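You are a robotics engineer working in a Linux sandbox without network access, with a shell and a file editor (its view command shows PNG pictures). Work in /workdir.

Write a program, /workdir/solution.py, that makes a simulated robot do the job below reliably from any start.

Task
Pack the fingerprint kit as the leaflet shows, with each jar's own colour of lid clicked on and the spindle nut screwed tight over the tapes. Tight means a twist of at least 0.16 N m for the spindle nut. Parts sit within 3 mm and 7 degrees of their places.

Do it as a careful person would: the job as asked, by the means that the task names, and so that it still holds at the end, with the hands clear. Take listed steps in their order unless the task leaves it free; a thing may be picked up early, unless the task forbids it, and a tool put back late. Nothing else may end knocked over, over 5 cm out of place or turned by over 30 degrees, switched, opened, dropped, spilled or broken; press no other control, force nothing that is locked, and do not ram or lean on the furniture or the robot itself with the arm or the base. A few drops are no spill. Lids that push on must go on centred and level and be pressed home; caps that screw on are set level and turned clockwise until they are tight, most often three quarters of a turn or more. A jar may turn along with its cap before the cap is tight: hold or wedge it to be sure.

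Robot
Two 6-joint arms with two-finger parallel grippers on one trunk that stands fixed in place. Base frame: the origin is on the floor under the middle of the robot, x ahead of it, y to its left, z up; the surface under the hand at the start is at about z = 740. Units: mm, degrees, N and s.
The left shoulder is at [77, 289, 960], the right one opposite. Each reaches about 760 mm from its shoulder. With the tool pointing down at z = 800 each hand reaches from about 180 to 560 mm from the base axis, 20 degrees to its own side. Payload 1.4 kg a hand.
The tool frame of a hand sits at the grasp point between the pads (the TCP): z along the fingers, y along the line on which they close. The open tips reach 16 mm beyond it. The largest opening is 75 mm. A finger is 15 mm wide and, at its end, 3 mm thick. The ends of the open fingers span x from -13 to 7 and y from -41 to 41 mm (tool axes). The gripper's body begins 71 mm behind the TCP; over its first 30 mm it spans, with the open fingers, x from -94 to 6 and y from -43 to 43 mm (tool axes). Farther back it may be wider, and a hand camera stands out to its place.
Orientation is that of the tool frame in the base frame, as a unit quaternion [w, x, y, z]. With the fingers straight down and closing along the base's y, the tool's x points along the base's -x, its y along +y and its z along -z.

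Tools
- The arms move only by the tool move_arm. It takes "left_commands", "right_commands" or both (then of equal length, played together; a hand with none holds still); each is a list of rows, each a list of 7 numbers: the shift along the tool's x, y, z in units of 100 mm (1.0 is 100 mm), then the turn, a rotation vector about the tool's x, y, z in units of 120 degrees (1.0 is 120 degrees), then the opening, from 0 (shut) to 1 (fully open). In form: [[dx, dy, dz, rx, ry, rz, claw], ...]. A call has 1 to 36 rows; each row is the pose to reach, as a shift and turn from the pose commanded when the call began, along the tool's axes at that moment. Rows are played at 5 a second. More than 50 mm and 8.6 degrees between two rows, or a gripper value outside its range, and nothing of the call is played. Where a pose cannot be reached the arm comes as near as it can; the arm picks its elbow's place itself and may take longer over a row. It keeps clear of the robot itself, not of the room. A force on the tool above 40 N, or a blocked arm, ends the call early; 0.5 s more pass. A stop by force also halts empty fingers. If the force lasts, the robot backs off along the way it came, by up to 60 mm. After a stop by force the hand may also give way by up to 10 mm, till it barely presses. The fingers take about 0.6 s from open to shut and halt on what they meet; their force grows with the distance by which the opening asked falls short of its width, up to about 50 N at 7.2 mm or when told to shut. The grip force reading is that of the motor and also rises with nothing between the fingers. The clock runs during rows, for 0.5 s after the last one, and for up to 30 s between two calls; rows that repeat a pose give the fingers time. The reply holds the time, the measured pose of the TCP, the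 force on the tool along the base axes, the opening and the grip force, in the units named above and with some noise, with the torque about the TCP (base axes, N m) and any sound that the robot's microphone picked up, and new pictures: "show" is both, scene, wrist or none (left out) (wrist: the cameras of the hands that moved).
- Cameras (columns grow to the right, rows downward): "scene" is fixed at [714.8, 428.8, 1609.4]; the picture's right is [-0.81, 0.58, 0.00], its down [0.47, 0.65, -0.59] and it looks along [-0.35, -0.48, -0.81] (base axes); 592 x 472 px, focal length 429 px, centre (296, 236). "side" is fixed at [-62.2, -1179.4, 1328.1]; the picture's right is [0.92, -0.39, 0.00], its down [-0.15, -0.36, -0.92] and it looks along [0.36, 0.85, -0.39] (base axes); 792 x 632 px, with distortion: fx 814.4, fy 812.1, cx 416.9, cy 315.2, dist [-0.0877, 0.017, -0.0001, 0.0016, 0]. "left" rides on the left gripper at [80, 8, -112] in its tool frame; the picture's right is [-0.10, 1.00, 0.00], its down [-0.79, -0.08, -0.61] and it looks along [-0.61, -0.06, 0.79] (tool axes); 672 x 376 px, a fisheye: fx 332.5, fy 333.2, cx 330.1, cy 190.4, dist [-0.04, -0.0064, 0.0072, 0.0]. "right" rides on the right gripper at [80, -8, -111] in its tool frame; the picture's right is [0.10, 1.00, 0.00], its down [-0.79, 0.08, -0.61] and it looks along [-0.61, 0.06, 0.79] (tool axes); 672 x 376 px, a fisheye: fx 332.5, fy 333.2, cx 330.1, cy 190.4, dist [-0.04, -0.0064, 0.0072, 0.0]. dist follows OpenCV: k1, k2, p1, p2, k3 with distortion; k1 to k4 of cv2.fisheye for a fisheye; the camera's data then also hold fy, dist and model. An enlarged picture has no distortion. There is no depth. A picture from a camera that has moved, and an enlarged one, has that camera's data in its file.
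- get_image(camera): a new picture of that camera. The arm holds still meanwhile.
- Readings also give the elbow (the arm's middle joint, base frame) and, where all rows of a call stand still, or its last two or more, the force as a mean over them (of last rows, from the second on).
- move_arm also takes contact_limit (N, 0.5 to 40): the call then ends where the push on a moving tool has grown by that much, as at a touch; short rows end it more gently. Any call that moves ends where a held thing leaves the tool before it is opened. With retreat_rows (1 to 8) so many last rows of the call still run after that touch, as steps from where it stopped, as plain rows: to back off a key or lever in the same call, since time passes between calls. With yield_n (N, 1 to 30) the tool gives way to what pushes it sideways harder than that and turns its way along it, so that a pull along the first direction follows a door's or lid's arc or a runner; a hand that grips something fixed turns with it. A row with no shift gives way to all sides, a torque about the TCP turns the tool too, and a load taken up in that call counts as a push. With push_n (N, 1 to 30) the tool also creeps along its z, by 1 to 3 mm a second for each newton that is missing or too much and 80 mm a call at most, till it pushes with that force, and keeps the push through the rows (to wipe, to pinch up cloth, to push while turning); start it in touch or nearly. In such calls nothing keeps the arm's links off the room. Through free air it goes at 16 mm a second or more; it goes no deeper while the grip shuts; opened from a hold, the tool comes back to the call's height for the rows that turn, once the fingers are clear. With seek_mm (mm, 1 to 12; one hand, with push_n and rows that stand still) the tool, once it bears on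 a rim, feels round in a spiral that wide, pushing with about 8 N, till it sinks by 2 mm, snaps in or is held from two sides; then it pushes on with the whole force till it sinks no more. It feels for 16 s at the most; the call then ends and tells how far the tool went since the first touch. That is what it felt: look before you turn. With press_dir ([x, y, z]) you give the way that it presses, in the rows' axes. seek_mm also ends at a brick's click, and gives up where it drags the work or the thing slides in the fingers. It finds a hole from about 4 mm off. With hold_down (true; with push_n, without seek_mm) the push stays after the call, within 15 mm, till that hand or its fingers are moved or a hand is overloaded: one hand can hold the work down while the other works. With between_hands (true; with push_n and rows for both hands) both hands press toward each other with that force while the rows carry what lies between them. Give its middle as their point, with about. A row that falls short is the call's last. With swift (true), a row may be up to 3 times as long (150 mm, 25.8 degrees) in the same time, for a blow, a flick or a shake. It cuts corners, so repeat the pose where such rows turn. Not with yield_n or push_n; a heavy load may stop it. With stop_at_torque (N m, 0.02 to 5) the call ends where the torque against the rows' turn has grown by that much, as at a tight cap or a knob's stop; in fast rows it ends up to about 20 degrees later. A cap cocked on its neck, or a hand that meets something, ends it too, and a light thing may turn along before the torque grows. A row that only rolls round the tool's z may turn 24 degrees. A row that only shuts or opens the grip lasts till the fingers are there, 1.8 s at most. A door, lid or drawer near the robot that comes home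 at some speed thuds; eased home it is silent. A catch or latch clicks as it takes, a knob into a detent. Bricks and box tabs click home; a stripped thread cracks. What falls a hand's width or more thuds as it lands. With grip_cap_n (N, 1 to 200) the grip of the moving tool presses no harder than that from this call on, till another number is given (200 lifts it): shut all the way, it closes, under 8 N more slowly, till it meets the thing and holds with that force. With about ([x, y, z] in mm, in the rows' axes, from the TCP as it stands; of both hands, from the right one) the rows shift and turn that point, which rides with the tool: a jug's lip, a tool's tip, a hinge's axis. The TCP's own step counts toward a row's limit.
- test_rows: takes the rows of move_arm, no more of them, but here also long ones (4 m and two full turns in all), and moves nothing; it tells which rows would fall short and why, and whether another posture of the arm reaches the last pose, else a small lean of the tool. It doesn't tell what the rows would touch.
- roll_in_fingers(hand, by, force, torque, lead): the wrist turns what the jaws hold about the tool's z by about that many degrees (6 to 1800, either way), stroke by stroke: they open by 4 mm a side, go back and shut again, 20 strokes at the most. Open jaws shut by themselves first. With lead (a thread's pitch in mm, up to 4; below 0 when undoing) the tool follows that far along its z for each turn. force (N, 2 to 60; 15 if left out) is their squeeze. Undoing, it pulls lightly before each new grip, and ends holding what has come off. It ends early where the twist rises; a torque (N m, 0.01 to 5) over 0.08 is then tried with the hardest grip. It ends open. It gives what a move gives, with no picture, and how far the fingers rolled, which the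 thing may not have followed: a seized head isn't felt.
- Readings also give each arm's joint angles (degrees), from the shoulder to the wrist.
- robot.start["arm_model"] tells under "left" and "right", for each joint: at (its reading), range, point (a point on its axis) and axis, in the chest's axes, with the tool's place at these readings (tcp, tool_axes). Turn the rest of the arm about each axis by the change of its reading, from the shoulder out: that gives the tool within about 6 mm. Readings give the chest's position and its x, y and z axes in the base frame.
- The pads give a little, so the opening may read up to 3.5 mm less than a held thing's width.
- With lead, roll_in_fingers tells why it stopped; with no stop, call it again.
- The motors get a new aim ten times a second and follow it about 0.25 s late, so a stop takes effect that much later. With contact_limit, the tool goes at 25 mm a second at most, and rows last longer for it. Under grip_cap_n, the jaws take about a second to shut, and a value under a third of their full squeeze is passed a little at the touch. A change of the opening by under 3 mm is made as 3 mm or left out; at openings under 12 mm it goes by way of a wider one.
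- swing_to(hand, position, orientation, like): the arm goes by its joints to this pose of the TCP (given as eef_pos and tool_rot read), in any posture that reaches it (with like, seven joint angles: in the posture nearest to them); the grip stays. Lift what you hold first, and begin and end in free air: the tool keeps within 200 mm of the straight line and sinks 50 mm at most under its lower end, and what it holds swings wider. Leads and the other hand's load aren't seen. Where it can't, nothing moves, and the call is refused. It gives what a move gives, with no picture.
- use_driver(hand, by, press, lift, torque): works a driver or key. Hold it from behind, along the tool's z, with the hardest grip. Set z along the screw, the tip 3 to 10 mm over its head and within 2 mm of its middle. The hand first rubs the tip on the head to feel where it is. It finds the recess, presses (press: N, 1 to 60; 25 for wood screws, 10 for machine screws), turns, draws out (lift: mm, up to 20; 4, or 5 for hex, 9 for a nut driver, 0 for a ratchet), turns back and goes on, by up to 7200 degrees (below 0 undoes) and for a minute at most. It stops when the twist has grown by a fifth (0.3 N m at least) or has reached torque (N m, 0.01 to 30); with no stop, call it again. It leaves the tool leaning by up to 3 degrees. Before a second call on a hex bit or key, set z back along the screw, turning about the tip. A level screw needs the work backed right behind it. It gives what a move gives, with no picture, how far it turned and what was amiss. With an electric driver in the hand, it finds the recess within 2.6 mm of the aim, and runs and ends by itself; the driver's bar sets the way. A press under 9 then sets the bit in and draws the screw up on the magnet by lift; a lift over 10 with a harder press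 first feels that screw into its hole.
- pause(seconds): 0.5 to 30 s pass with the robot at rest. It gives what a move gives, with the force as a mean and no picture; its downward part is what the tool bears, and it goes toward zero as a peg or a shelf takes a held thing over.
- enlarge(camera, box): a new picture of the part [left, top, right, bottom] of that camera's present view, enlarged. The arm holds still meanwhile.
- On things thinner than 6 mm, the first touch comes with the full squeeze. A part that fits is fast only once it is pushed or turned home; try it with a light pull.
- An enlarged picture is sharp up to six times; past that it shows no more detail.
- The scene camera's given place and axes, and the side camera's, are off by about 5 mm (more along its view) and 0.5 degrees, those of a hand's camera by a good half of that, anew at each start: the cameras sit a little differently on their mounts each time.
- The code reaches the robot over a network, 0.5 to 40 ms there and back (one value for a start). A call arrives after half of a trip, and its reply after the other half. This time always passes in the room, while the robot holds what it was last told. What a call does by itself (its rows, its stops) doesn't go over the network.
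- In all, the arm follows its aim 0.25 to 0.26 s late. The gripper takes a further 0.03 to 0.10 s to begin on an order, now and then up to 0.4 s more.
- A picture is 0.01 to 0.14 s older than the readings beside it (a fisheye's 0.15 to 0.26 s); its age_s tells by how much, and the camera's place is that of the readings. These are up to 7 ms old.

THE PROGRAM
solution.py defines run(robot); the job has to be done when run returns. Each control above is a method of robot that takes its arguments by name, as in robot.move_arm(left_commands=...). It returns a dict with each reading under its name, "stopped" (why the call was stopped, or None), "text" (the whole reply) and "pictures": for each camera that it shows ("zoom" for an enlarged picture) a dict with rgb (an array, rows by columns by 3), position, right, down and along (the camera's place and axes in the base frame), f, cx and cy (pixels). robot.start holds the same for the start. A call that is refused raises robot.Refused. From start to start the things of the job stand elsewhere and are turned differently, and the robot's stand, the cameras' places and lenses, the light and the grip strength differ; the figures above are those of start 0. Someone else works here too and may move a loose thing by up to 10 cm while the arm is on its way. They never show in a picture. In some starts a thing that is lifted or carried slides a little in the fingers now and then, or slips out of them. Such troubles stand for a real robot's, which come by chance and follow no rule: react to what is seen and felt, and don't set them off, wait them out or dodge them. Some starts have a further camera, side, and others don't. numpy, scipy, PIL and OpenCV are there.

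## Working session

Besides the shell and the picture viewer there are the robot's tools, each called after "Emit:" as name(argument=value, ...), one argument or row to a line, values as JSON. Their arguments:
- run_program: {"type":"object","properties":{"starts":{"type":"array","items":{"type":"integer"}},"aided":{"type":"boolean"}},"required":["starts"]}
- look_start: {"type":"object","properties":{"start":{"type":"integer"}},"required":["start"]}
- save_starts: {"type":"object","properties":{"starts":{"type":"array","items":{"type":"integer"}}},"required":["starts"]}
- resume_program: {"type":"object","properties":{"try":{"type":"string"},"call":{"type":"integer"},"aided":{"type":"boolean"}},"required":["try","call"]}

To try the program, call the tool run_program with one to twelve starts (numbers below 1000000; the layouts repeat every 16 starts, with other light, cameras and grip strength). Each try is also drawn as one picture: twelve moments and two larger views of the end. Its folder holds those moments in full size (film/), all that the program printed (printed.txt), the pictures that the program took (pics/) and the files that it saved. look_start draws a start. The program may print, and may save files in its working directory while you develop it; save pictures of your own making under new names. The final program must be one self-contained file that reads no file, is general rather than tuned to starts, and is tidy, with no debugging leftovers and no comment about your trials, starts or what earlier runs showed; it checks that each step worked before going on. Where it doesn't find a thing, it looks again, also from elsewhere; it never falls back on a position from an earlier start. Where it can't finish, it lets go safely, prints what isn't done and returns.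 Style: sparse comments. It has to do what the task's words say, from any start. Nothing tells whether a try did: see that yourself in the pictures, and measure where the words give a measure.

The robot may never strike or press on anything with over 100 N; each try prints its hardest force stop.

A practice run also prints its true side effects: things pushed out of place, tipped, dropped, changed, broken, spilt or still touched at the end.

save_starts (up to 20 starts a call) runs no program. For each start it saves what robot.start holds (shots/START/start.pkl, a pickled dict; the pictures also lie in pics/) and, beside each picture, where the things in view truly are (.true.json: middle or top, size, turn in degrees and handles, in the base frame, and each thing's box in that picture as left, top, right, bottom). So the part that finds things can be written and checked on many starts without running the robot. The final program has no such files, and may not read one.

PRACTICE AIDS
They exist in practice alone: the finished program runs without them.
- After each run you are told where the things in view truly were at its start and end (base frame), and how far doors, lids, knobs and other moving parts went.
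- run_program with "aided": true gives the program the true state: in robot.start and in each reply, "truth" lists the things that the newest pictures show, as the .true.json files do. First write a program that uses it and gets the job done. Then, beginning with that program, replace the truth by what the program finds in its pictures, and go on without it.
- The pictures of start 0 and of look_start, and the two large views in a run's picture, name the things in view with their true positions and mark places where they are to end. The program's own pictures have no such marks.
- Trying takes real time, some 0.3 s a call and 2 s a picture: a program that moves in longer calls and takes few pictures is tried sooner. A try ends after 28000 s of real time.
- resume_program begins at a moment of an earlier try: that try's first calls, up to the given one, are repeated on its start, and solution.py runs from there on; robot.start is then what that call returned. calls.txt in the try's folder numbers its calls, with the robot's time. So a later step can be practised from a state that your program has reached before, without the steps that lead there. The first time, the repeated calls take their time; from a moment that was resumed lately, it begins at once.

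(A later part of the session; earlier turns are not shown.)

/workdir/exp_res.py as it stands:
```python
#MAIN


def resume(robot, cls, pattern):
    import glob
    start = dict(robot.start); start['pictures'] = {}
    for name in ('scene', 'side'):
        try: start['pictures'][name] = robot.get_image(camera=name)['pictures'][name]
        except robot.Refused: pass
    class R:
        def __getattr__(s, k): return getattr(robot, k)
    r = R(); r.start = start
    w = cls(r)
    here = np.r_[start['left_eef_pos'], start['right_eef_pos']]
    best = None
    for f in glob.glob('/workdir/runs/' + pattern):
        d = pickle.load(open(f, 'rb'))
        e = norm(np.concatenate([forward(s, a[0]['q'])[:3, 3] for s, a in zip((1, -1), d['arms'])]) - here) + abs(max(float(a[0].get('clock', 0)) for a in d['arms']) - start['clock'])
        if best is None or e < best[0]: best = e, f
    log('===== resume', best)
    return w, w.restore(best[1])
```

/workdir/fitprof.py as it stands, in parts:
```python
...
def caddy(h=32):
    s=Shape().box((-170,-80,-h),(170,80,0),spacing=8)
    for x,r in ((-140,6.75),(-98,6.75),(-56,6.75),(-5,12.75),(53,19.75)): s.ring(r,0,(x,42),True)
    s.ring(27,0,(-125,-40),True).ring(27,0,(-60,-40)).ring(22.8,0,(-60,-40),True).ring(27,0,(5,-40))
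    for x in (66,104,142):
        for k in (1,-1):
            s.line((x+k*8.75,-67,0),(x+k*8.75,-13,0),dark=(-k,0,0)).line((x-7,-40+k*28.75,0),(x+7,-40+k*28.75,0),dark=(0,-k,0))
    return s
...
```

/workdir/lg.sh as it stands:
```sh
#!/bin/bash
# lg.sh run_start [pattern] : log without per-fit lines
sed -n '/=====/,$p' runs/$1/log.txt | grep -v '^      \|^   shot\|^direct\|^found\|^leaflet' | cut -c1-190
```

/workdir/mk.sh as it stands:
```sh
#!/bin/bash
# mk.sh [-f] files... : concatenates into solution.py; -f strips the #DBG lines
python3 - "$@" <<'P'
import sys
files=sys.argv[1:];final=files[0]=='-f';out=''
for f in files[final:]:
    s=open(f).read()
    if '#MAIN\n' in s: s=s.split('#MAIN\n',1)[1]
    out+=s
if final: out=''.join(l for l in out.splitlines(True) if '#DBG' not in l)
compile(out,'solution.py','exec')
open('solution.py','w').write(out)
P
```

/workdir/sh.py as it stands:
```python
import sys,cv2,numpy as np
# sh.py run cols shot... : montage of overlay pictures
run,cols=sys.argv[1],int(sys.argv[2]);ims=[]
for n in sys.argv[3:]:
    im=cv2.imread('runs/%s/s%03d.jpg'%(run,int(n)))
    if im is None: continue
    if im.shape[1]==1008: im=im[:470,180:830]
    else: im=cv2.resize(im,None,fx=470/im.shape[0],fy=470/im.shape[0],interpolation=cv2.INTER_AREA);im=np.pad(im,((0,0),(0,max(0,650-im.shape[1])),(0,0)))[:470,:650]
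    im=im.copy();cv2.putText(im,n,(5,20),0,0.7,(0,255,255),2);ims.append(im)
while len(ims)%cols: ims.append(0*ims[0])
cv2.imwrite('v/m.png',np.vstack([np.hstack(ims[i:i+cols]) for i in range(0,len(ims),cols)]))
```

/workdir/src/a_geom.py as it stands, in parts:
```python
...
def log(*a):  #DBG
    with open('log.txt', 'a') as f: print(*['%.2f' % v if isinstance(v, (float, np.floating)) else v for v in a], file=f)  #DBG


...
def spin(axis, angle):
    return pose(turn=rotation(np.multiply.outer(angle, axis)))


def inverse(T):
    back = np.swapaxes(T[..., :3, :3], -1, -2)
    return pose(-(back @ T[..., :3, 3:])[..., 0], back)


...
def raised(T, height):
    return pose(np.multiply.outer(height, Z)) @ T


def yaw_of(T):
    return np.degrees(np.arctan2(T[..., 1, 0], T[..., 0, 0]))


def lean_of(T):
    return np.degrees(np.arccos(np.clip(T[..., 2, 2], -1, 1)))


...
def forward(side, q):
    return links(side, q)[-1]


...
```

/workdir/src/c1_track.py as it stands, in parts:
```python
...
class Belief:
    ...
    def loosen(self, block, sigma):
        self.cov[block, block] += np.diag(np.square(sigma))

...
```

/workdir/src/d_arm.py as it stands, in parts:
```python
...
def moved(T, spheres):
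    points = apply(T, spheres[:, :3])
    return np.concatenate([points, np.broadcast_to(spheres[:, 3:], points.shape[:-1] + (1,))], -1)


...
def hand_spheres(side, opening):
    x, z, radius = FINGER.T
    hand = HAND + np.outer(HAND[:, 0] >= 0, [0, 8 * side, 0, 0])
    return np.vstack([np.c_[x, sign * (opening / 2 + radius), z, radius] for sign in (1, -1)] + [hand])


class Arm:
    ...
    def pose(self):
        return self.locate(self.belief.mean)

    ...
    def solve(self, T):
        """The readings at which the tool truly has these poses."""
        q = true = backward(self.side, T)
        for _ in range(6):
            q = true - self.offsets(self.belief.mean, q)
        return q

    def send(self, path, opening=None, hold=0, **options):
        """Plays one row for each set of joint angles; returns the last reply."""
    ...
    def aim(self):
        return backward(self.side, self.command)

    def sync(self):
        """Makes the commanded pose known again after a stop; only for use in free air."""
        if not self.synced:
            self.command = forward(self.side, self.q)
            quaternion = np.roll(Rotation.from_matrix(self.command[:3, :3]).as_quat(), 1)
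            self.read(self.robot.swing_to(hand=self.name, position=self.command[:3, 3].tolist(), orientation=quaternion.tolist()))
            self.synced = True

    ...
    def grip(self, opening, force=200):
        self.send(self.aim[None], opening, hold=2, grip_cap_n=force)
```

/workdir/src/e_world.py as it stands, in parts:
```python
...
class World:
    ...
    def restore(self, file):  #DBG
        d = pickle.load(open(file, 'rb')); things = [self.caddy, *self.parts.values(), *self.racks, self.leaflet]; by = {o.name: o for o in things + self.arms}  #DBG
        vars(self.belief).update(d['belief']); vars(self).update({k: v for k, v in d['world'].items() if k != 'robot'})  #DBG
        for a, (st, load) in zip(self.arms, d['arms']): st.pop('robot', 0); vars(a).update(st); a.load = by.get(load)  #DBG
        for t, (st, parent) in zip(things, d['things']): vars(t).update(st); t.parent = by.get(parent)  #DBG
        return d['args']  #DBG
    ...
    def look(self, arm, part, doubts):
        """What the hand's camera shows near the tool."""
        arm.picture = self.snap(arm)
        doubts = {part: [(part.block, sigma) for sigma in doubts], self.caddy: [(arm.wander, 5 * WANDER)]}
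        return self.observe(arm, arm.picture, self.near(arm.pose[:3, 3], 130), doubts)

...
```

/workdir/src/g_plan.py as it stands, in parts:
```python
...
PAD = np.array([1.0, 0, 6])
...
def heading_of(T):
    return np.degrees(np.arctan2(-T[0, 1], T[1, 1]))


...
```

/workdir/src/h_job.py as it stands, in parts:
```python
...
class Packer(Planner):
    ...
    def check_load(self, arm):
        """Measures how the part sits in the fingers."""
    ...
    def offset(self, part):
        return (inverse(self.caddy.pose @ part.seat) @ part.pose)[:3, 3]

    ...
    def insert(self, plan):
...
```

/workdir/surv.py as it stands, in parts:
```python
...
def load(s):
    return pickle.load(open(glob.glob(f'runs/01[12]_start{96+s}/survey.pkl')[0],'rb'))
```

```bash
cd /workdir && ./lg.sh 029_start0 | tail -60; cat runs/029_start0/printed.txt | tail
```

```text
===== resume (np.float64(3.0952140154087053), '/workdir/runs/028_start0/d099.pkl')
start head 74.97 F [-8.4 -4.4 -2.8] T [ 0.02 -0.08 -0.08] w 34.00 lag [-0. -0. -0.  0.  0. -0.] 
gripped head 75.02 F [5.9 5.8 2.6] T [-0.14  0.05 -0.1 ] w 33.50 lag [ 0.02  0.1  -0.05  0.01  0.06  0.03] 
   caddy [381.17 -31.69 774.06] 5.12 off [ 0.08 -0.17  2.14]
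bear 0.10 head 74.98 F [ 0.   1.1 -0.3] T [-0.01 -0.05 -0.05] w 33.50 lag [-0.01 -0.18  0.37 -0.33  0.18  0.49] 
bear 0.15 head 74.98 F [3.2 3.2 0. ] T [-0.01  0.08  0.02] w 33.50 lag [-0.08  0.02 -0.01 -0.01  0.28  0.81] 
bear 0.20 head 74.98 F [ 2.7  2.  -0.3] T [0.   0.06 0.02] w 33.50 lag [-0.04 -0.    0.    0.    0.4   1.11] 
bear 0.25 head 74.97 F [-4.4 -1.9 -1.4] T [-0.05 -0.04  0.16] w 33.50 lag [ 0.03 -0.04 -0.01  0.02  0.55  1.29] 
bear 0.30 head 74.97 F [-6.2 -1.4 -1.4] T [-0.05 -0.12  0.14] w 33.50 lag [-0.01 -0.03  0.03 -0.03  0.66  1.59] 
   caddy [381.   -31.86 774.06] 5.19 off [ 0.08 -0.17  2.14]
bear 0.30 head 74.95 F [6.2 4.9 2.6] T [-0.23 -0.18  0.09] w 33.50 lag [-0.02  0.1  -0.18  0.17  0.7   1.66] 
   caddy [380.98 -31.82 774.06] 5.19 off [-0.05 -0.49  2.36]
bear 0.30 head 74.94 F [6.2 5.6 3.2] T [-0.18 -0.03  0.09] w 33.50 lag [-0.06  0.02 -0.05  0.04  0.6   1.67] 
   caddy [381.   -31.88 774.06] 5.21 off [-0.08 -0.56  2.42]
bear 0.35 head 74.98 F [-0.5  2.9  0.7] T [-0.2  -0.25  0.08] w 33.50 lag [ 0.03  0.17 -0.42  0.39  0.87  1.92] 
bear 0.40 head 74.74 F [-10.7  -4.6  -3.9] T [ 0.02 -0.35  0.12] w 33.50 lag [-0.05 -0.01  0.02 -0.    0.82  1.95] 
   caddy [381.08 -31.65 774.06] 5.22 off [-0.06 -0.51  2.39]
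bear 0.50 head 74.17 F [-2.8 -0.8 -0.2] T [-0.08 -0.1   0.29] w 33.50 lag [-0.12 -0.09  0.18 -0.09  0.84  2.28] 
bear 0.60 head 73.14 F [0.9 0.6 0.7] T [-0.03 -0.17  0.23] w 33.50 lag [-0.15 -0.    0.03  0.1   0.88  2.3 ] 
   caddy [380.96 -31.54 774.06] 5.12 off [-0.04 -0.48  2.38]
bear 0.80 head 71.24 F [7.6 4.5 2.5] T [-0.18 -0.17  0.27] w 33.50 lag [-0.07  0.17 -0.35  0.57  1.29  2.47] 
   caddy [380.7  -31.24 774.06] 5.11 off [-0.03 -0.47  2.37]
bear 1.00 head 68.38 F [-10.3  -3.4  -4.9] T [-0.03 -0.26  0.31] w 33.50 lag [-0.19 -0.27  0.47 -0.07  1.26  2.7 ] 
   caddy [380.71 -31.33 774.06] 5.02 off [-0.03 -0.48  2.37]
bear 1.20 head 63.22 F [5.  3.8 0.9] T [-0.02  0.08  0.23] w 32.90 lag [-0.15  0.19 -0.36  1.    1.46  1.44] 
   caddy [380.74 -31.38 774.06] 5.07 off [-0.02 -0.43  2.33]
```

```bash
cd /workdir && ls runs/029_start0 runs/029_start0/pics; python3 - <<'E'
import cv2,glob,numpy as np
fs=sorted(glob.glob('runs/029_start0/pics/*left.png')+glob.glob('runs/029_start0/pics/*right.png'))
print(fs)
ims=[cv2.imread(f) for f in fs]
ims=[cv2.resize((255*(im[110:290,240:440]/255)**0.5).astype(np.uint8),None,fx=2.5,fy=2.5,interpolation=cv2.INTER_CUBIC) for im in ims]
while len(ims)%3: ims.append(0*ims[0])
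cv2.imwrite('v/m.png',np.vstack([np.hstack(ims[i:i+3]) for i in range(0,len(ims),3)]))
E
```

```text
runs/029_start0:
calls.txt
film
film.png
fits.pkl
log.txt
pics
printed.txt
s100.jpg
s101.jpg
s102.jpg
s103.jpg
s104.jpg
s105.jpg
s106.jpg
s107.jpg
s108.jpg
solution.py

runs/029_start0/pics:
302_scene.json
302_scene.png
303_side.json
303_side.png
305_right.json
305_right.png
311_right.json
311_right.png
313_right.json
313_right.png
315_right.json
315_right.png
318_right.json
318_right.png
321_right.json
321_right.png
323_right.json
323_right.png
325_right.json
325_right.png
327_right.json
327_right.png
['runs/029_start0/pics/305_right.png', 'runs/029_start0/pics/311_right.png', 'runs/029_start0/pics/313_right.png', 'runs/029_start0/pics/315_right.png', 'runs/029_start0/pics/318_right.png', 'runs/029_start0/pics/321_right.png', 'runs/029_start0/pics/323_right.png', 'runs/029_start0/pics/325_right.png', 'runs/029_start0/pics/327_right.png']
```

View /workdir/v/m.png

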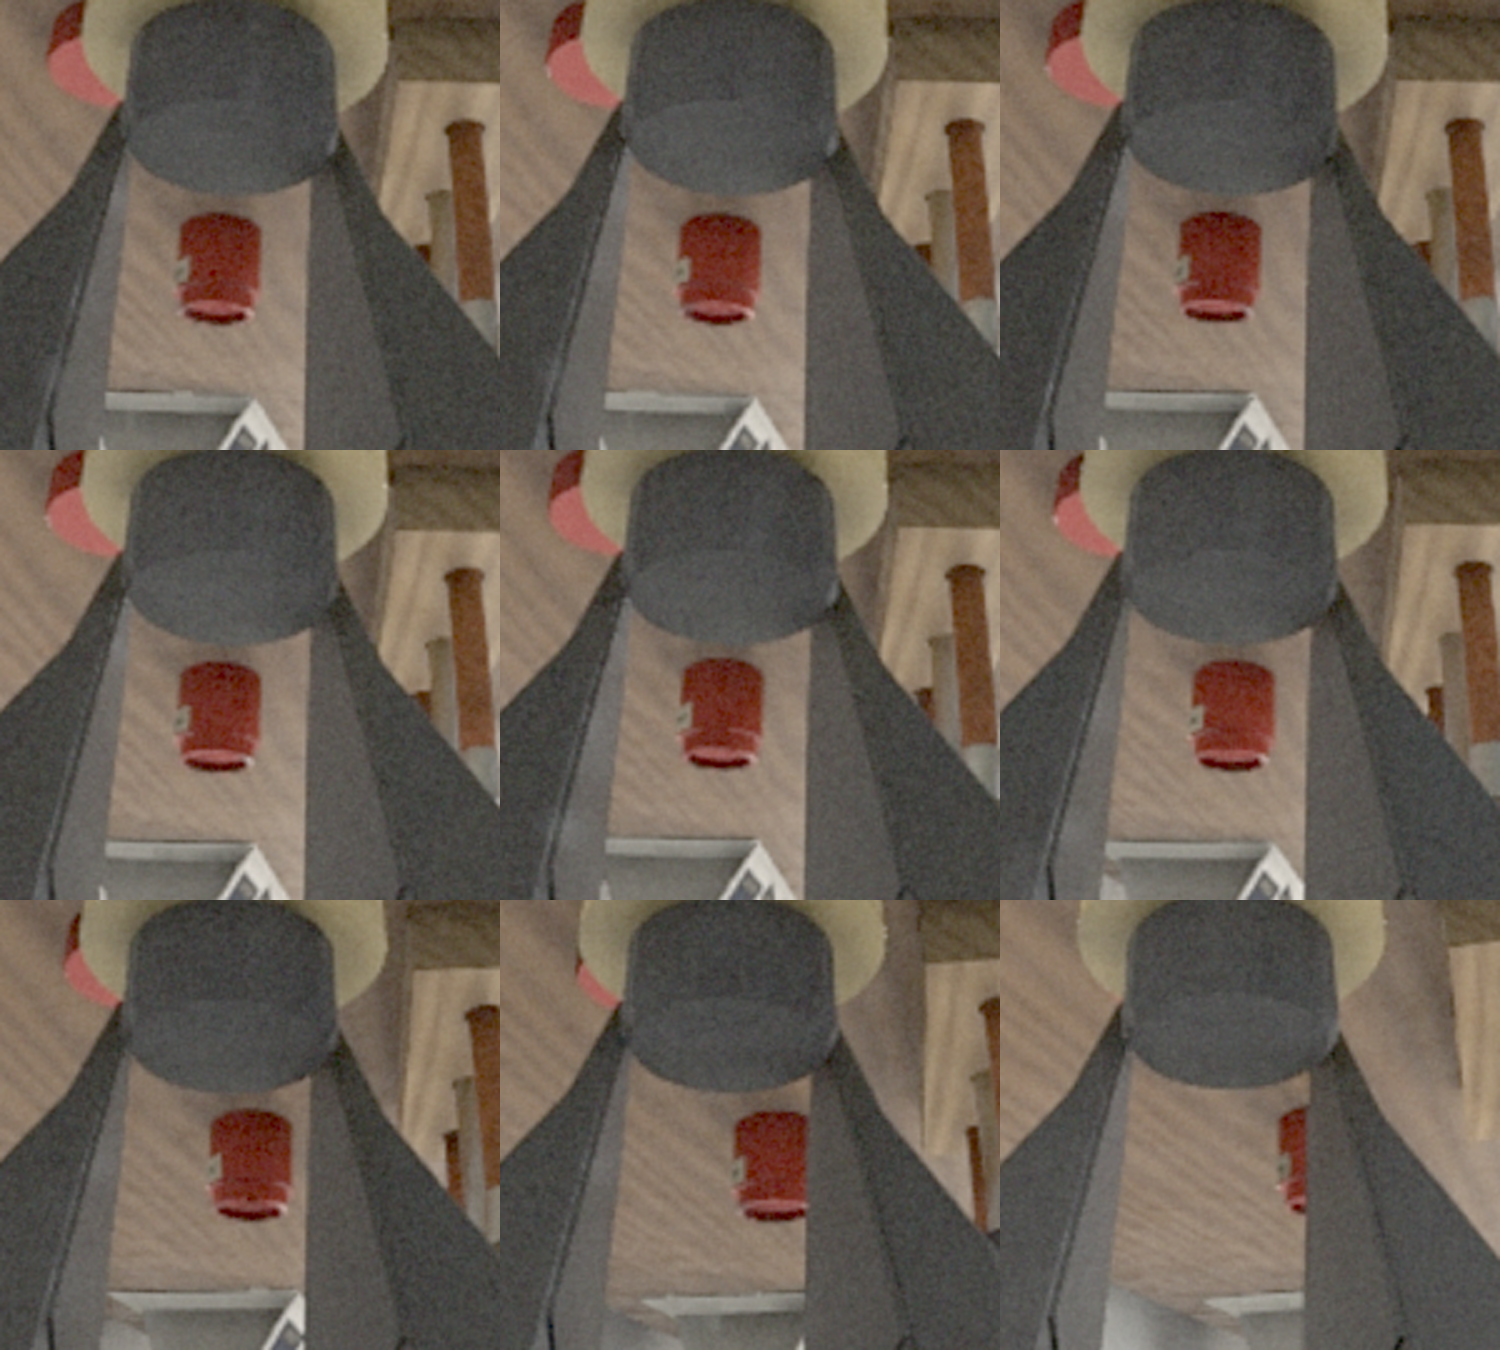

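```bash
cd /workdir && cat > exp_nut4.py <<'E'
#MAIN
class P2(Packer):
    def state(self, arm, part, tag):
        log(tag, 'head', heading_of(arm.pose), 'F', arm.force, 'T', arm.torque, 'w', arm.width, 'lag', arm.aim - arm.q, arm.heard)
def run(robot):
    w,(name,T0)=resume(robot,P2,'028_start0/d*.pkl')
    arm=next(a for a in w.arms if a.name==name);part=w.parts['spindle nut']
    arm.command=forward(arm.side,arm.q)
    seat=w.caddy.pose@part.seat
    def see():
        w.belief.loosen(w.caddy.block,[.5,.5,0,0,0,.5])
        w.look(arm,part,[[2,2,3,3,3,0]]); log('   caddy',w.caddy.pose[:3,3],yaw_of(w.caddy.pose),'off',w.offset(part))
    for force,steps in ((8,6),(20,6),(50,16)):
        arm.grip(48)
        arm.grip(0,force)
        w.state(arm,part,'gripped %d'%force)
        T=arm.pose; q0=arm.aim-arm.solve(T)
        for k in range(1,steps+1):
            arm.send(arm.solve(seat@spin(Z,-2.*k)@inverse(seat)@T)[None]+q0,hold=3)
            w.state(arm,part,'turn %d'%(2*k))
        see()
E
./mk.sh src/[a-h]*.py exp_res.py exp_nut4.py
```

```text
(no output)
```

Emit:
resume_program(
  try="028_start0",
  call=257,
)

```text
start 0: the program ran to its end; ended at 546 s after 39 calls; force stops 0; side effects: fk nut is still touched; picture: runs/030_start0/film.png
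truly, at the start (base frame, mm): kit caddy middle [383.0, -36.0, 788.0], turned 5.0 degrees; powder jar middle [244.0, 143.0, 763.0], turned -52.0 degrees; powder jar middle [378.0, 354.0, 763.0], turned -165.0 degrees; powder jar middle [554.0, 276.0, 763.0], turned 99.0 degrees; powder brush middle [454.0, 245.0, 813.0], turned -94.0 degrees; powder brush middle [447.0, 141.0, 813.0], turned -94.0 degrees; magnetic wand middle [451.0, 193.0, 797.0], turned -94.0 degrees; card pack middle [407.0, -379.0, 781.0], turned -120.0 degrees; card pack middle [383.0, -421.0, 781.0], turned -120.0 degrees; ink box middle [431.0, -337.0, 781.0], turned -120.0 degrees; ultraviolet torch middle [553.0, -347.0, 783.0], turned 137.0 degrees; brass loupe middle [547.0, -223.0, 762.0], turned -136.0 degrees; lifting tape roll middle [271.0, -316.0, 752.0], turned 0.0 degrees; lifting tape roll middle [232.0, -424.0, 752.0], turned -110.0 degrees; jar lid middle [370.0, 265.0, 747.0], turned 87.0 degrees; jar lid middle [360.0, 162.0, 747.0], turned -32.0 degrees
truly, at the end (base frame, mm): kit caddy middle [383.0, -36.0, 788.0], turned 5.0 degrees; powder jar middle [244.0, 143.0, 763.0], turned -52.0 degrees; powder jar middle [378.0, 354.0, 763.0], turned -165.0 degrees; powder jar middle [554.0, 276.0, 763.0], turned 99.0 degrees; powder brush middle [454.0, 245.0, 813.0], turned -94.0 degrees; powder brush middle [447.0, 141.0, 813.0], turned -94.0 degrees; magnetic wand middle [451.0, 193.0, 797.0], turned -94.0 degrees; card pack middle [407.0, -379.0, 781.0], turned -120.0 degrees; card pack middle [383.0, -421.0, 781.0], turned -120.0 degrees; ink box middle [431.0, -337.0, 781.0], turned -120.0 degrees; ultraviolet torch middle [553.0, -347.0, 783.0], turned 137.0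 degrees; brass loupe middle [547.0, -223.0, 762.0], turned -136.0 degrees; lifting tape roll middle [504.0, 15.0, 786.0], turned -91.0 degrees; lifting tape roll middle [503.0, 16.0, 810.0], turned -141.0 degrees; jar lid middle [370.0, 265.0, 747.0], turned 87.0 degrees; jar lid middle [360.0, 162.0, 747.0], turned -32.0 degrees
```

```bash
cd /workdir && ./lg.sh 030_start0 | tail -60; cat runs/030_start0/printed.txt | tail
```

```text
===== resume (np.float64(3.0952140154087053), '/workdir/runs/028_start0/d099.pkl')
gripped 8 head 75.19 F [-9.4 -5.4  0.4] T [ 0.09 -0.13 -0.06] w 34.60 lag [ 0.04  0.01 -0.28  0.07 -0.04  0.27] 
turn 2 head 75.03 F [7.5 4.5 1.7] T [-0.08  0.05  0.17] w 34.60 lag [ 0.13 -0.4   0.55 -0.88  0.7   1.91] 
turn 4 head 72.74 F [8.9 4.5 1.6] T [-0.04  0.04  0.19] w 34.60 lag [ 0.1  -0.24  0.25 -0.53  0.96  1.76] 
turn 6 head 70.82 F [-3.  -2.8  0.4] T [0.03 0.07 0.24] w 34.40 lag [ 0.1  -0.   -0.33  0.12  1.03  1.76] 
turn 8 head 68.66 F [ 0.1  0.5 -0.1] T [0.   0.01 0.19] w 34.40 lag [ 0.11 -0.38  0.39 -0.44  1.05  1.56] 
turn 10 head 66.73 F [-0.5  0.4 -0.1] T [0.05 0.   0.23] w 34.40 lag [ 0.09 -0.08 -0.17 -0.03  0.95  1.64] 
turn 12 head 64.65 F [-4.  -3.2  0.1] T [0.07 0.02 0.17] w 34.20 lag [ 0.07  0.01 -0.39  0.24  0.9   1.55] 
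   caddy [380.37 -31.11 774.06] 5.34 off [ 0.08 -0.16  2.13]
gripped 20 head 64.07 F [-1.3 -0.8 -0.7] T [ 0.05 -0.01  0.  ] w 33.70 lag [ 0.14  0.01  0.02 -0.07  0.79  0.95] 
turn 2 head 62.08 F [7.4 4.3 3.7] T [-0.05  0.08  0.03] w 33.30 lag [ 0.03 -0.19  0.42 -0.31  0.85  0.91] 
turn 4 head 60.08 F [-7.7 -5.8  0.5] T [ 0.07 -0.06  0.06] w 32.90 lag [ 0.16 -0.1   0.13 -0.02  1.04  0.87] 
turn 6 head 58.28 F [7.3 4.5 3.3] T [-0.06  0.06  0.12] w 32.60 lag [ 0.18 -0.18  0.35 -0.12  1.22  1.04] 
turn 8 head 56.45 F [7.8 4.8 2.5] T [-0.04  0.14  0.13] w 32.20 lag [ 0.17  0.05 -0.13  0.45  1.23  1.2 ] 
turn 10 head 54.84 F [6.3 2.6 0.3] T [0.02 0.1  0.23] w 32.20 lag [-0.02 -0.12  0.24  0.12  0.89  1.59] 
turn 12 head 52.55 F [-4.3 -2.4 -1.6] T [0.07 0.08 0.13] w 31.90 lag [ 0.2   0.05 -0.18  0.77  1.23  1.24] 
   caddy [379.98 -31.23 774.06] 5.38 off [ 0.08 -0.15  2.13]
gripped 50 head 51.97 F [ 1.4  0.7 -0.1] T [0.09 0.05 0.13] w 32.60 lag [ 0.06  0.06 -0.19  0.32  0.73  0.82] 
turn 2 head 51.04 F [6.3 3.2 3.2] T [0.02 0.19 0.32] w 32.60 lag [ 0.09 -0.07  0.09 -0.01  1.13  1.83] 
turn 4 head 49.22 F [ 1.  -0.4  0.1] T [ 0.09 -0.06  0.3 ] w 32.60 lag [ 0.15 -0.16  0.33 -0.28  1.28  2.07] 
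turn 6 head 47.33 F [-3.6 -3.2 -0.2] T [0.1  0.04 0.34] w 32.60 lag [ 0.19  0.08 -0.2   0.2   1.38  2.18] 
turn 8 head 45.69 F [-1.8 -1.8 -1. ] T [0.15 0.06 0.34] w 32.60 lag [ 0.27 -0.02 -0.04 -0.03  1.61  2.55] 
turn 10 head 43.40 F [ 0.3 -1.   0.1] T [0.2  0.05 0.34] w 32.60 lag [ 0.2   0.28 -0.64  0.59  1.44  2.23] 
turn 12 head 41.49 F [-5.6 -5.1 -0.3] T [0.14 0.02 0.38] w 32.40 lag [ 0.2   0.19 -0.47  0.41  1.43  2.34] 
turn 14 head 39.58 F [-6.3 -5.6 -0.2] T [ 0.21 -0.05  0.39] w 32.40 lag [ 0.2   0.16 -0.39  0.37  1.44  2.44] 
turn 16 head 37.69 F [-6.5 -5.3 -0.6] T [ 0.19 -0.05  0.37] w 32.40 lag [ 0.24  0.07 -0.2   0.22  1.54  2.54] 
turn 18 head 36.10 F [ 1.1 -0.7 -0.3] T [0.1  0.17 0.54] w 32.40 lag [ 0.28  0.13 -0.28  0.38  1.82  2.92] 
turn 20 head 34.63 F [-2.6 -4.9  0.2] T [0.2  0.16 0.63] w 32.40 lag [ 0.3   0.14 -0.32  0.52  2.08  3.39] 
turn 22 head 30.96 F [-1.6 -2.7 -0.4] T [0.13 0.05 0.25] w 29.50 lag [ 0.22  0.25 -0.39  1.37  1.29  1.81] 
turn 24 head 30.10 F [-1.2 -3.8  0.1] T [0.26 0.08 0.54] w 29.30 lag [ 0.29  0.28 -0.5   1.45  1.83  2.9 ] 
turn 26 head 28.46 F [6.6 3.1 2.6] T [0.21 0.13 0.55] w 29.00 lag [ 0.24  0.43 -0.8   1.85  1.74  3.3 ] 
turn 28 head 26.49 F [-3.8 -3.5  0.8] T [ 0.18 -0.03  0.61] w 28.60 lag [ 0.28  0.49 -1.    2.19  1.77  3.36] 
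turn 30 head 24.17 F [-5.3 -8.  -0.7] T [0.34 0.04 0.6 ] w 28.30 lag [ 0.21  0.16 -0.27  1.59  1.5   3.06] 
    REPLY {'stopped': 'stopped in row 3 (right hand): the held thing left the tool; the commanded pose is now the measured one', 'stopped in row 3 (right hand)': 'the held thing left the too
turn 32 head 19.89 F [ 0.6 -1.8 -2. ] T [ 0.1  -0.06  0.06] w 0.00 lag [ 0.16  0.47 -0.67  3.14 -0.79 -0.63] 
   caddy [380.81 -31.13 774.06] 4.96 off [ 0.08 -0.12  2.12]
```

```bash
cd /workdir && cat > t16.py <<'E'
import sys;sys.path.insert(0,'src')
from h_job import *
import json
from PIL import Image
class R:
    def __init__(s,n): s.start=pickle.load(open(f'shots/{n}/start.pkl','rb'))
w=Packer(R(0));name,T0=w.restore('runs/028_start0/d099.pkl')
arm=w.arms[1];part=w.parts['spindle nut']
print(T0, inverse(part.pose)@arm.pose)
print(moved(inverse(part.pose)@arm.pose,hand_spheres(-1,34))[:8])
E
python3 t16.py; python3 sh.py 030_start0 3 100 101 102
```

```text
[[-0.72 -0.6   0.35 -1.31]
 [-0.54  0.8   0.26 -0.97]
 [-0.44  0.   -0.9  22.78]
 [ 0.    0.    0.    1.  ]] [[ 0.08 -1.   -0.04 -0.62]
 [-0.89 -0.09  0.45  3.09]
 [-0.46 -0.   -0.89 21.82]
 [ 0.    0.    0.    1.  ]]
[[-19.22   3.58   6.61   1.5 ]
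 [-19.66   8.45   9.12   1.5 ]
 [-20.43  11.23  15.63   2.  ]
 [-19.46   0.58  12.39   2.  ]
 [-20.98  13.79  23.71   2.3 ]
 [-19.72  -2.21  18.85   2.5 ]
 [-20.45   5.78  21.84   2.5 ]
 [-21.77  16.77  33.13   2.8 ]]
```

View /workdir/v/m.png

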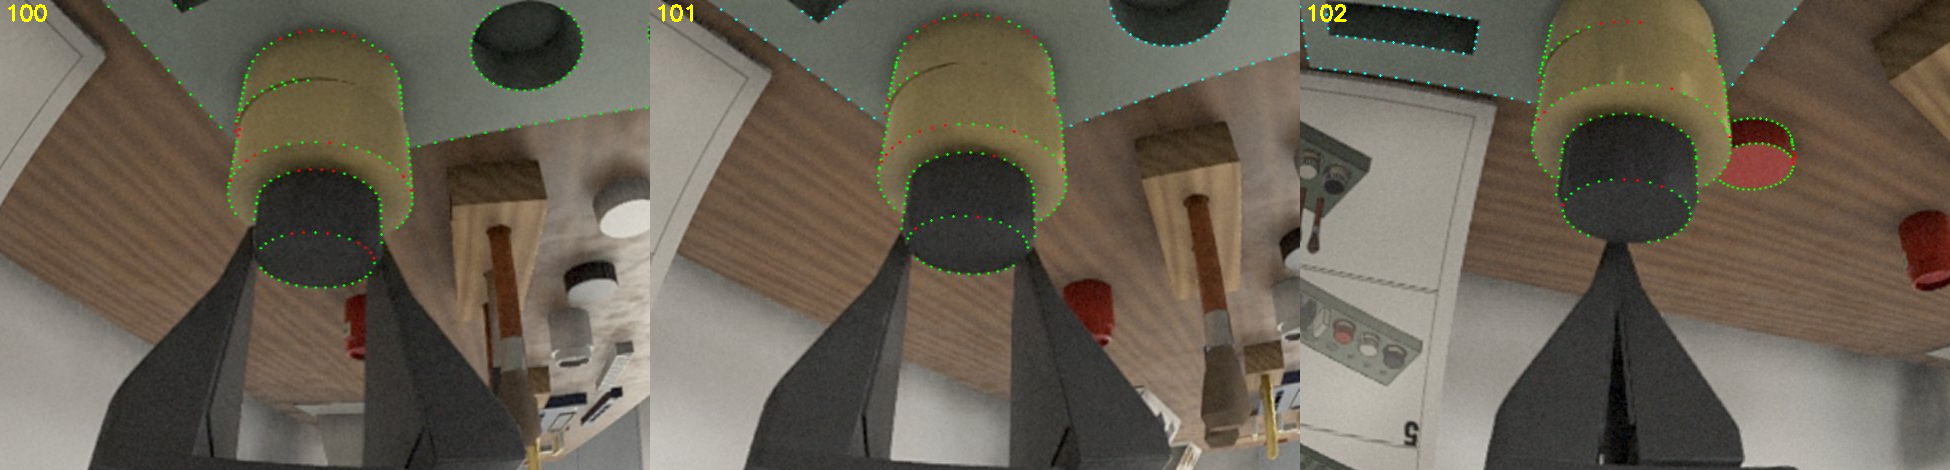

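```bash
cd /workdir
tail -8 runs/026_start2/calls.txt; ./lg.sh 026_start2 | tail -12; ls runs/026_start2/*.pkl
cat > exp_nut4.py <<'E'
#MAIN
class P2(Packer):
    def state(self, arm, part, tag):
        log(tag, 'off', self.offset(part), 'lean', lean_of(part.pose), 'F', arm.force, 'T', arm.torque, 'w', arm.width, 'lag', arm.aim - arm.q, arm.heard)
def run(robot):
    w,(name,grasp)=resume(robot,P2,'026_start2/d*.pkl')
    arm=next(a for a in w.arms if a.name==name);part=w.parts['spindle nut']
    w.state(arm,part,'start')
    down=(arm.command[:3,:3].T@-Z).tolist()
    r=arm.send(arm.aim[None],hold=2,push_n=8,seek_mm=4,press_dir=down)
    log(r['text'])
    w.state(arm,part,'sought')
    w.check_load(arm)
    w.state(arm,part,'seen')
    arm.command=forward(arm.side,arm.q)
    arm.send(arm.aim[None],hold=2)
    w.state(arm,part,'still')
    arm.send(arm.solve(raised(arm.pose,3))[None],hold=2)
    w.state(arm,part,'up 3')
E
./mk.sh src/[a-h]*.py exp_res.py exp_nut4.py
```

```text
101 187.1 s get_image
102 188.7 s move_arm
103 188.7 s get_image
104 190.5 s move_arm
105 190.5 s get_image
106 190.6 s enlarge
107 190.6 s enlarge
108 191.8 s pause
    lower [1.26 0.45 2.08] dq [-0.07  0.53  0.76 -1.66  0.    0.  ] err [ 0.09 -0.11  0.43 -0.24  0.02  0.  ]
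  gripped 34.70 off [ 0.98  0.86  0.32 -0.01  0.13 -0.13]
  in hand [ 0.61  0.02  0.47  0.05  0.17 -0.12] 34.70
  bring 1 3.38 -80.77 [ 3.69 47.85 68.22 58.37 84.43 81.54]
  travel right [ 528.12 -211.82  881.2 ] via 814.05 360.00 short 2.00
align off [ 1.49  2.81 40.7 ] lean 0.70 head -80.84 F [-6.7 -0.1 -0.9] T [-0.07 -0.01  0.05] w 34.70 lag [-0.09 -0.39  1.01 -0.   -0.48  0.29] 
    lower [ 0.51 -1.14 -2.4 ] dq [ 0.04 -1.02  5.18 -4.3  -0.67  0.  ] err [-0.06 -0.46  0.5  -0.1  -0.57 -0.01]
align off [ 0.89  0.11 24.43] lean 0.60 head -80.95 F [ 8.2 -0.1 -0.1] T [-0.05  0.02  0.03] w 34.70 lag [-0.02 -0.76  0.71 -0.59 -0.97  0.28] 
    lower [ 0.17  0.6  -1.4 ] dq [ 0.16 -0.41  2.48 -2.49  0.    0.  ] err [ 0.06 -0.41  0.3  -0.13  0.35  0.  ]
align off [-1.02  0.09 15.83] lean 0.45 head -80.79 F [ 9.   0.1 -0.8] T [-0.08  0.06  0.  ] w 34.70 lag [ 0.11 -0.77  0.57 -0.64 -0.61  0.28] 
down 11 off [-0.66  1.4  13.12] lean 0.26 head -80.88 F [5.9 1.  0.4] T [-0.06  0.06  0.03] w 34.70 lag [-0.03 -0.76  1.17 -1.1  -0.65  0.24] 
seen off [-0.96  0.9  12.53] lean 0.32 head -80.80 F [5.9 1.  0.4] T [-0.06  0.06  0.03] w 34.70 lag [-0.03 -0.76  1.17 -1.1  -0.65  0.24] 
runs/026_start2/d035.pkl
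runs/026_start2/d041.pkl
runs/026_start2/d047.pkl
runs/026_start2/d050.pkl
runs/026_start2/d056.pkl
runs/026_start2/fits.pkl
```

Emit:
resume_program(
  try="026_start2",
  call=108,
)

```text
start 2: the program ran to its end; ended at 212 s after 6 calls; force stops 0; side effects: fk nut is still touched; picture: runs/031_start2/film.png
truly, at the start (base frame, mm): kit caddy middle [481.0, -86.0, 788.0], turned -87.0 degrees; powder jar middle [310.0, -34.0, 763.0], turned -91.0 degrees; powder jar middle [380.0, 157.0, 763.0], turned 69.0 degrees; powder jar middle [332.0, 50.0, 763.0], turned -22.0 degrees; powder brush middle [573.0, 254.0, 813.0], turned -109.0 degrees; powder brush middle [538.0, 156.0, 813.0], turned -109.0 degrees; magnetic wand middle [556.0, 205.0, 797.0], turned -109.0 degrees; card pack middle [551.0, -418.0, 781.0], turned -88.0 degrees; card pack middle [553.0, -466.0, 781.0], turned -88.0 degrees; ink box middle [550.0, -370.0, 781.0], turned -88.0 degrees; ultraviolet torch middle [547.0, -546.0, 783.0], turned -129.0 degrees; brass loupe middle [322.0, -279.0, 762.0], turned -85.0 degrees; lifting tape roll middle [661.0, -351.0, 752.0], turned 177.0 degrees; lifting tape roll middle [452.0, -401.0, 752.0], turned 12.0 degrees; jar lid middle [629.0, 52.0, 747.0], turned -69.0 degrees; jar lid middle [295.0, 241.0, 747.0], turned -149.0 degrees
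truly, at the end (base frame, mm): kit caddy middle [482.0, -86.0, 788.0], turned -87.0 degrees; powder jar middle [310.0, -34.0, 763.0], turned -91.0 degrees; powder jar middle [380.0, 157.0, 763.0], turned 69.0 degrees; powder jar middle [332.0, 50.0, 763.0], turned -22.0 degrees; powder brush middle [573.0, 254.0, 813.0], turned -109.0 degrees; powder brush middle [538.0, 156.0, 813.0], turned -109.0 degrees; magnetic wand middle [556.0, 205.0, 797.0], turned -109.0 degrees; card pack middle [551.0, -418.0, 781.0], turned -88.0 degrees; card pack middle [553.0, -466.0, 781.0], turned -88.0 degrees; ink box middle [550.0, -370.0, 781.0], turned -88.0 degrees; ultraviolet torch middle [547.0, -546.0, 783.0], turned -129.0 degrees; brass loupe middle [322.0, -279.0, 762.0], turned -85.0 degrees; lifting tape roll middle [529.0, -208.0, 786.0], turned -162.0 degrees; lifting tape roll middle [529.0, -209.0, 810.0], turned 160.0 degrees; jar lid middle [629.0, 52.0, 747.0], turned -69.0 degrees; jar lid middle [295.0, 241.0, 747.0], turned -149.0 degrees
```

```bash
cd /workdir && cat runs/031_start2/log.txt | cut -c1-400; cat runs/031_start2/printed.txt | tail
```

```text
===== resume (np.float64(1.0418104669414419), '/workdir/runs/026_start2/d056.pkl')
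start off [-0.73  0.65 12.25] lean 0.19 F [ 4.9 -0.2  0.4] T [-0.08  0.07  0.02] w 34.70 lag [-0.03 -0.76  1.17 -1.1  -0.65  0.24] 
    REPLY {'the right tool went since the first touch': [0.0, 0.7, -4.9]} ['the right tool went since the first touch: [0.0, 0.7, -4.9]']
clock: 209.4
left_eef_pos: [209.9, 403.5, 1047.5]
left_tool_rot: [0.252, -0.291, 0.92, 0.074]
left_force: [-0.6, -0.8, -0.3]
left_mean force: [-0.23, 0.12, 0.12]
left_ft_torque: [-0.02, 0.02, -0.04]
left_gripper_width: 75.0
left_gripper_force: 0.1
left_joint angles: [-35.2, -35.3, 0.0, 115.4, 69.6, 89.4, 0.1]
left_elbow: [-48.1, 224.0, 1174.9]
right_eef_pos: [532.8, -208.6, 849.4]
right_tool_rot: [-0.005, 0.624, 0.777, 0.084]
right_force: [-8.4, -1.2, 8.2]
right_mean force: [0.13, -1.64, 9.46]
right_ft_torque: [-0.05, 0.01, -0.02]
right_gripper_width: 34.7
right_gripper_force: 19.2
right_joint angles: [3.2, 47.3, 0.0, 69.6, 57.1, 82.4, 81.0]
right_elbow: [274.1, -288.0, 1139.1]
right joints allow a turn about the tool's z of: [30.0, -200.0]
the right tool went since the first touch: [0.0, 0.7, -4.9]
chest position: [-0.2, -0.1, 959.9]
chest axes: [[1.0, 0.0, 0.0002], [0.0, 1.0, 0.0], [-0.0002, 0.0, 1.0]]
sought off [-3.5   0.02  1.22] lean 1.98 F [-8.4 -1.2  8.2] T [-0.05  0.01 -0.02] w 34.70 lag [ 0.58 -1.47 -0.74  1.28  1.42  0.91] 
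      right caddy ok share 0.78 n 122 shown 0.23 sur 7.41 [-2.04 -0.26 -0.32  0.01  0.25  0.14]
      right caddy ok share 0.95 n 149 shown 0.23 sur 2.33 [-1.88 -1.1  -3.23 -0.11 -0.43  0.38]
      right spindle nut NO share 0.56 n 24 shown 0.67 sur 9.28 [ 1.69  0.78  0.43  0.29 -0.74  0.  ]
      right spindle nut ok share 0.81 n 34 shown 0.67 sur 3.48 [ 0.63  0.21  4.62  0.3  -2.04 -0.02]
      right upper tape ok share 0.71 n 42 shown 0.40 sur 1.30 [-0.    0.    0.12 -0.15 -0.11  0.01]
      right lower tape NO share 1.00 n 18 shown 0.13 sur 1.02 [-0.04 -0.08 -0.05 -0.07  0.05 -0.04]
   shot 57 t 209.40
seen off [-0.21  0.2   8.07] lean 0.30 F [-8.4 -1.2  8.2] T [-0.05  0.01 -0.02] w 34.70 lag [ 0.58 -1.47 -0.74  1.28  1.42  0.91] 
still off [-0.21  0.2   8.07] lean 0.30 F [-8.8 -1.6  7.4] T [-0.05  0.07 -0.03] w 34.70 lag [-0.  0.  0. -0.  0.  0.] 
up 3 off [-0.1   0.96  8.76] lean 0.17 F [-10.6  -0.8   4. ] T [ 0.1  -0.02 -0.05] w 34.70 lag [-0.05 -0.15 -0.21  0.38 -0.06  0.01] 
```

```bash
cd /workdir
./lg.sh 020_start0 | grep -v 'lower \|travel' | sed -n '1,200p' | cut -c1-150 | grep -n 'entered\|press\|eased\|down\|seated\|REPLY\|=====' | head -90
```

```text
1:===== black jar 35.57
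10:  entered [-0.26  0.68 11.67] 12 force [0.5 0.3 2. ]
11:  down [-1.32  0.24 -0.7 ] force [ 0.3 -0.5  6.4]
12:  seated True [-1.86  0.3  -1.45] 1.49 caddy [380.34 -37.68 774.13]
13:===== white jar 38.61
22:  entered [ 0.55 -0.59 12.32] 12 force [-0.5 -0.4  2.9]
23:  down [ 0.12 -0.51 -1.34] force [0.9 0.2 2.2]
24:  seated True [ 0.05 -0.16 -2.01] 0.28 caddy [380.35 -37.67 774.12]
25:===== red jar 41.46
34:  entered [ 0.39  0.15 12.24] 12 force [ 0.9 -0.2  1.1]
35:  down [ 0.7  -0.43 -0.33] force [ 0.1 -0.8  2.2]
36:  seated True [ 0.77 -0.59 -1.81] 0.64 caddy [380.32 -37.66 774.11]
37:===== black lid 45.76
46:  entered [ 0.19 -0.51  3.49] 2 force [-1.  -0.1  2.1]
47:  press 12 [ 0.34 -0.71 -0.94] 0.41 [-4.5  8.2  4.8] [0.04 0.02 0.04]
48:    REPLY {'heard': 'snap'} ['heard: snap']
49:  press 24 [-0.01  0.52 -4.52] 0.48 [ 1.4 -3.6 20.7] [ 0.03 -0.16 -0.04]
50:  press 33 [-1.11  2.85 -8.24] 0.86 [ 2.1 -4.6 29.5] [ 0.   -0.11 -0.04]
51:  eased [-0.11  0.36 -2.01] 0.39 [  4.2 -10.    0.9] [0.05 0.03 0.03]
52:  pressed [ 0.17  0.67 -1.19] 0.53
53:  seated True [ 0.06  0.82 -0.7 ] 0.18 caddy [380.32 -37.66 774.08]
54:===== white lid 48.51
63:  entered [ 0.18 -0.37  2.3 ] 2 force [ 0.2 -0.7  1.8]
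64:  press 12 [-1.5  -0.55 -1.62] 0.48 [-2.9  3.2  8.2] [-0.01 -0.05 -0.01]
65:    REPLY {'heard': 'snap'} ['heard: snap']
66:  press 24 [-2.76  0.52 -5.61] 0.68 [ 1.9 -0.6 23.3] [ 0.02 -0.09 -0.01]
67:  press 33 [ -4.43   2.05 -10.87] 1.27 [ 0.6  0.9 29.7] [-0.15 -0.3   0.01]
68:  eased [ 0.07 -1.47 -0.37] 0.41 [-6.1  8.8 -0.6] [ 0.03 -0.05  0.02]
69:  pressed [ 0.51 -0.39  1.13] 0.25
70:  seated True [-0.43  0.58 -0.77] 0.54 caddy [380.34 -37.62 774.06]
71:===== red lid 50.80
80:  entered [ 0.62 -0.03  6.9 ] 2 force [ 0.3 -1.2 11.3]
81:  press 12 [0.7  0.84 6.18] 0.16 [-4.9  4.9 11.5] [-0.04 -0.24  0.02]
82:    REPLY {'heard': 'snap'} ['heard: snap']
83:  press 24 [-1.83  4.68 -4.3 ] 1.06 [-1.4  0.6 12.8] [0.   0.06 0.01]
84:  press 33 [ -4.52   8.03 -13.2 ] 2.20 [ 1.2 -1.4 27. ] [-0.16 -0.01  0.02]
85:  eased [-0.43  1.6  -2.07] 0.40 [ 2.6 -2.5  0.5] [-0.01  0.07 -0.05]
86:  pressed [-0.87  0.77 -1.59] 0.26
87:  seated True [-0.93  1.23 -1.23] 0.47 caddy [380.34 -37.63 774.03]
88:===== white cards 53.93
97:  entered [ 0.22  0.16 12.27] 12 force [-3.2 -2.8  1.5]
98:  down [ 0.32  0.01 -0.83] force [-0.9 -0.1  2.1]
99:  seated True [ 0.96 -0.71 -2.1 ] 0.36 caddy [380.31 -37.7  774.03]
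100:===== black cards 55.32
109:  entered [-0.17  1.24 14.14] 12 force [-2.1  0.3  1.9]
110:  down [ 0.15  1.15 -0.09] force [-0.1  0.5  1.8]
111:  seated True [ 0.79  0.51 -2.45] 1.32 caddy [380.34 -37.66 774.03]
112:===== ink box 56.89
121:  entered [-0.35  0.02 12.69] 12 force [-0.5 -1.2  2. ]
122:  down [-0.62  0.01 -1.16] force [-0.1  0.   2.7]
123:  seated True [-0.03  0.23 -2.81] 0.87 caddy [380.36 -37.65 774.03]
131:  entered [-1.69 -2.18 45.77] 44 force [-0.1  0.8 -0.6]
132:  down [-6.36 -2.86 -2.54] force [3.3 6.7 5.5]
133:  seated True [ 0.5  -2.38 -0.04] 0.82 caddy [384.95 -36.77 774.03]
134:===== upper tape 60.77
143:  entered [-1.74 -0.38 21.69] 20 force [8.7 4.6 0.3]
144:  down [-4.05  1.28 -0.26] force [6.7 2.3 6.6]
145:  seated True [ 0.85 -1.83  0.08] 1.14 caddy [390.39 -41.53 774.03]
146:===== torch 63.36
155:  entered [ 0.03 -0.12 12.12] 12 force [-4.3 -4.3 -0.4]
156:  down [ 0.25 -0.11 -0.97] force [-0.7 -0.9  1.7]
157:  seated True [ 0.1   0.25 -1.52] 0.09 caddy [380.01 -36.6  774.02]
158:===== loupe 65.63
167:  entered [-0.52 -0.56 11.2 ] 12 force [-1.5 -1.1  2.1]
168:  down [-0.68 -0.58 -1.73] force [-6.2 -3.9  3.3]
169:  seated True [ 0.25 -0.87 -1.88] 0.58 caddy [379.92 -37.42 774.01]
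170:===== outer brush 68.78
179:  entered [-0.31  0.55 11.66] 12 force [ 0.9 -0.1  2.3]
180:  down [-0.06  0.   -2.29] force [0.3 1.1 2.3]
181:  seated True [ 0.27 -0.57 -2.64] 0.53 caddy [380.1  -37.94 774.02]
182:===== inner brush 72.14
191:  entered [ 0.24  1.19 11.87] 12 force [ 0.2 -0.8  1.8]
192:  down [ 0.28  0.28 -1.63] force [-0.9  1.8  1.7]
193:  seated True [ 0.59 -0.39 -2.02] 0.21 caddy [380.64 -38.54 774.  ]
194:===== wand 75.71
```

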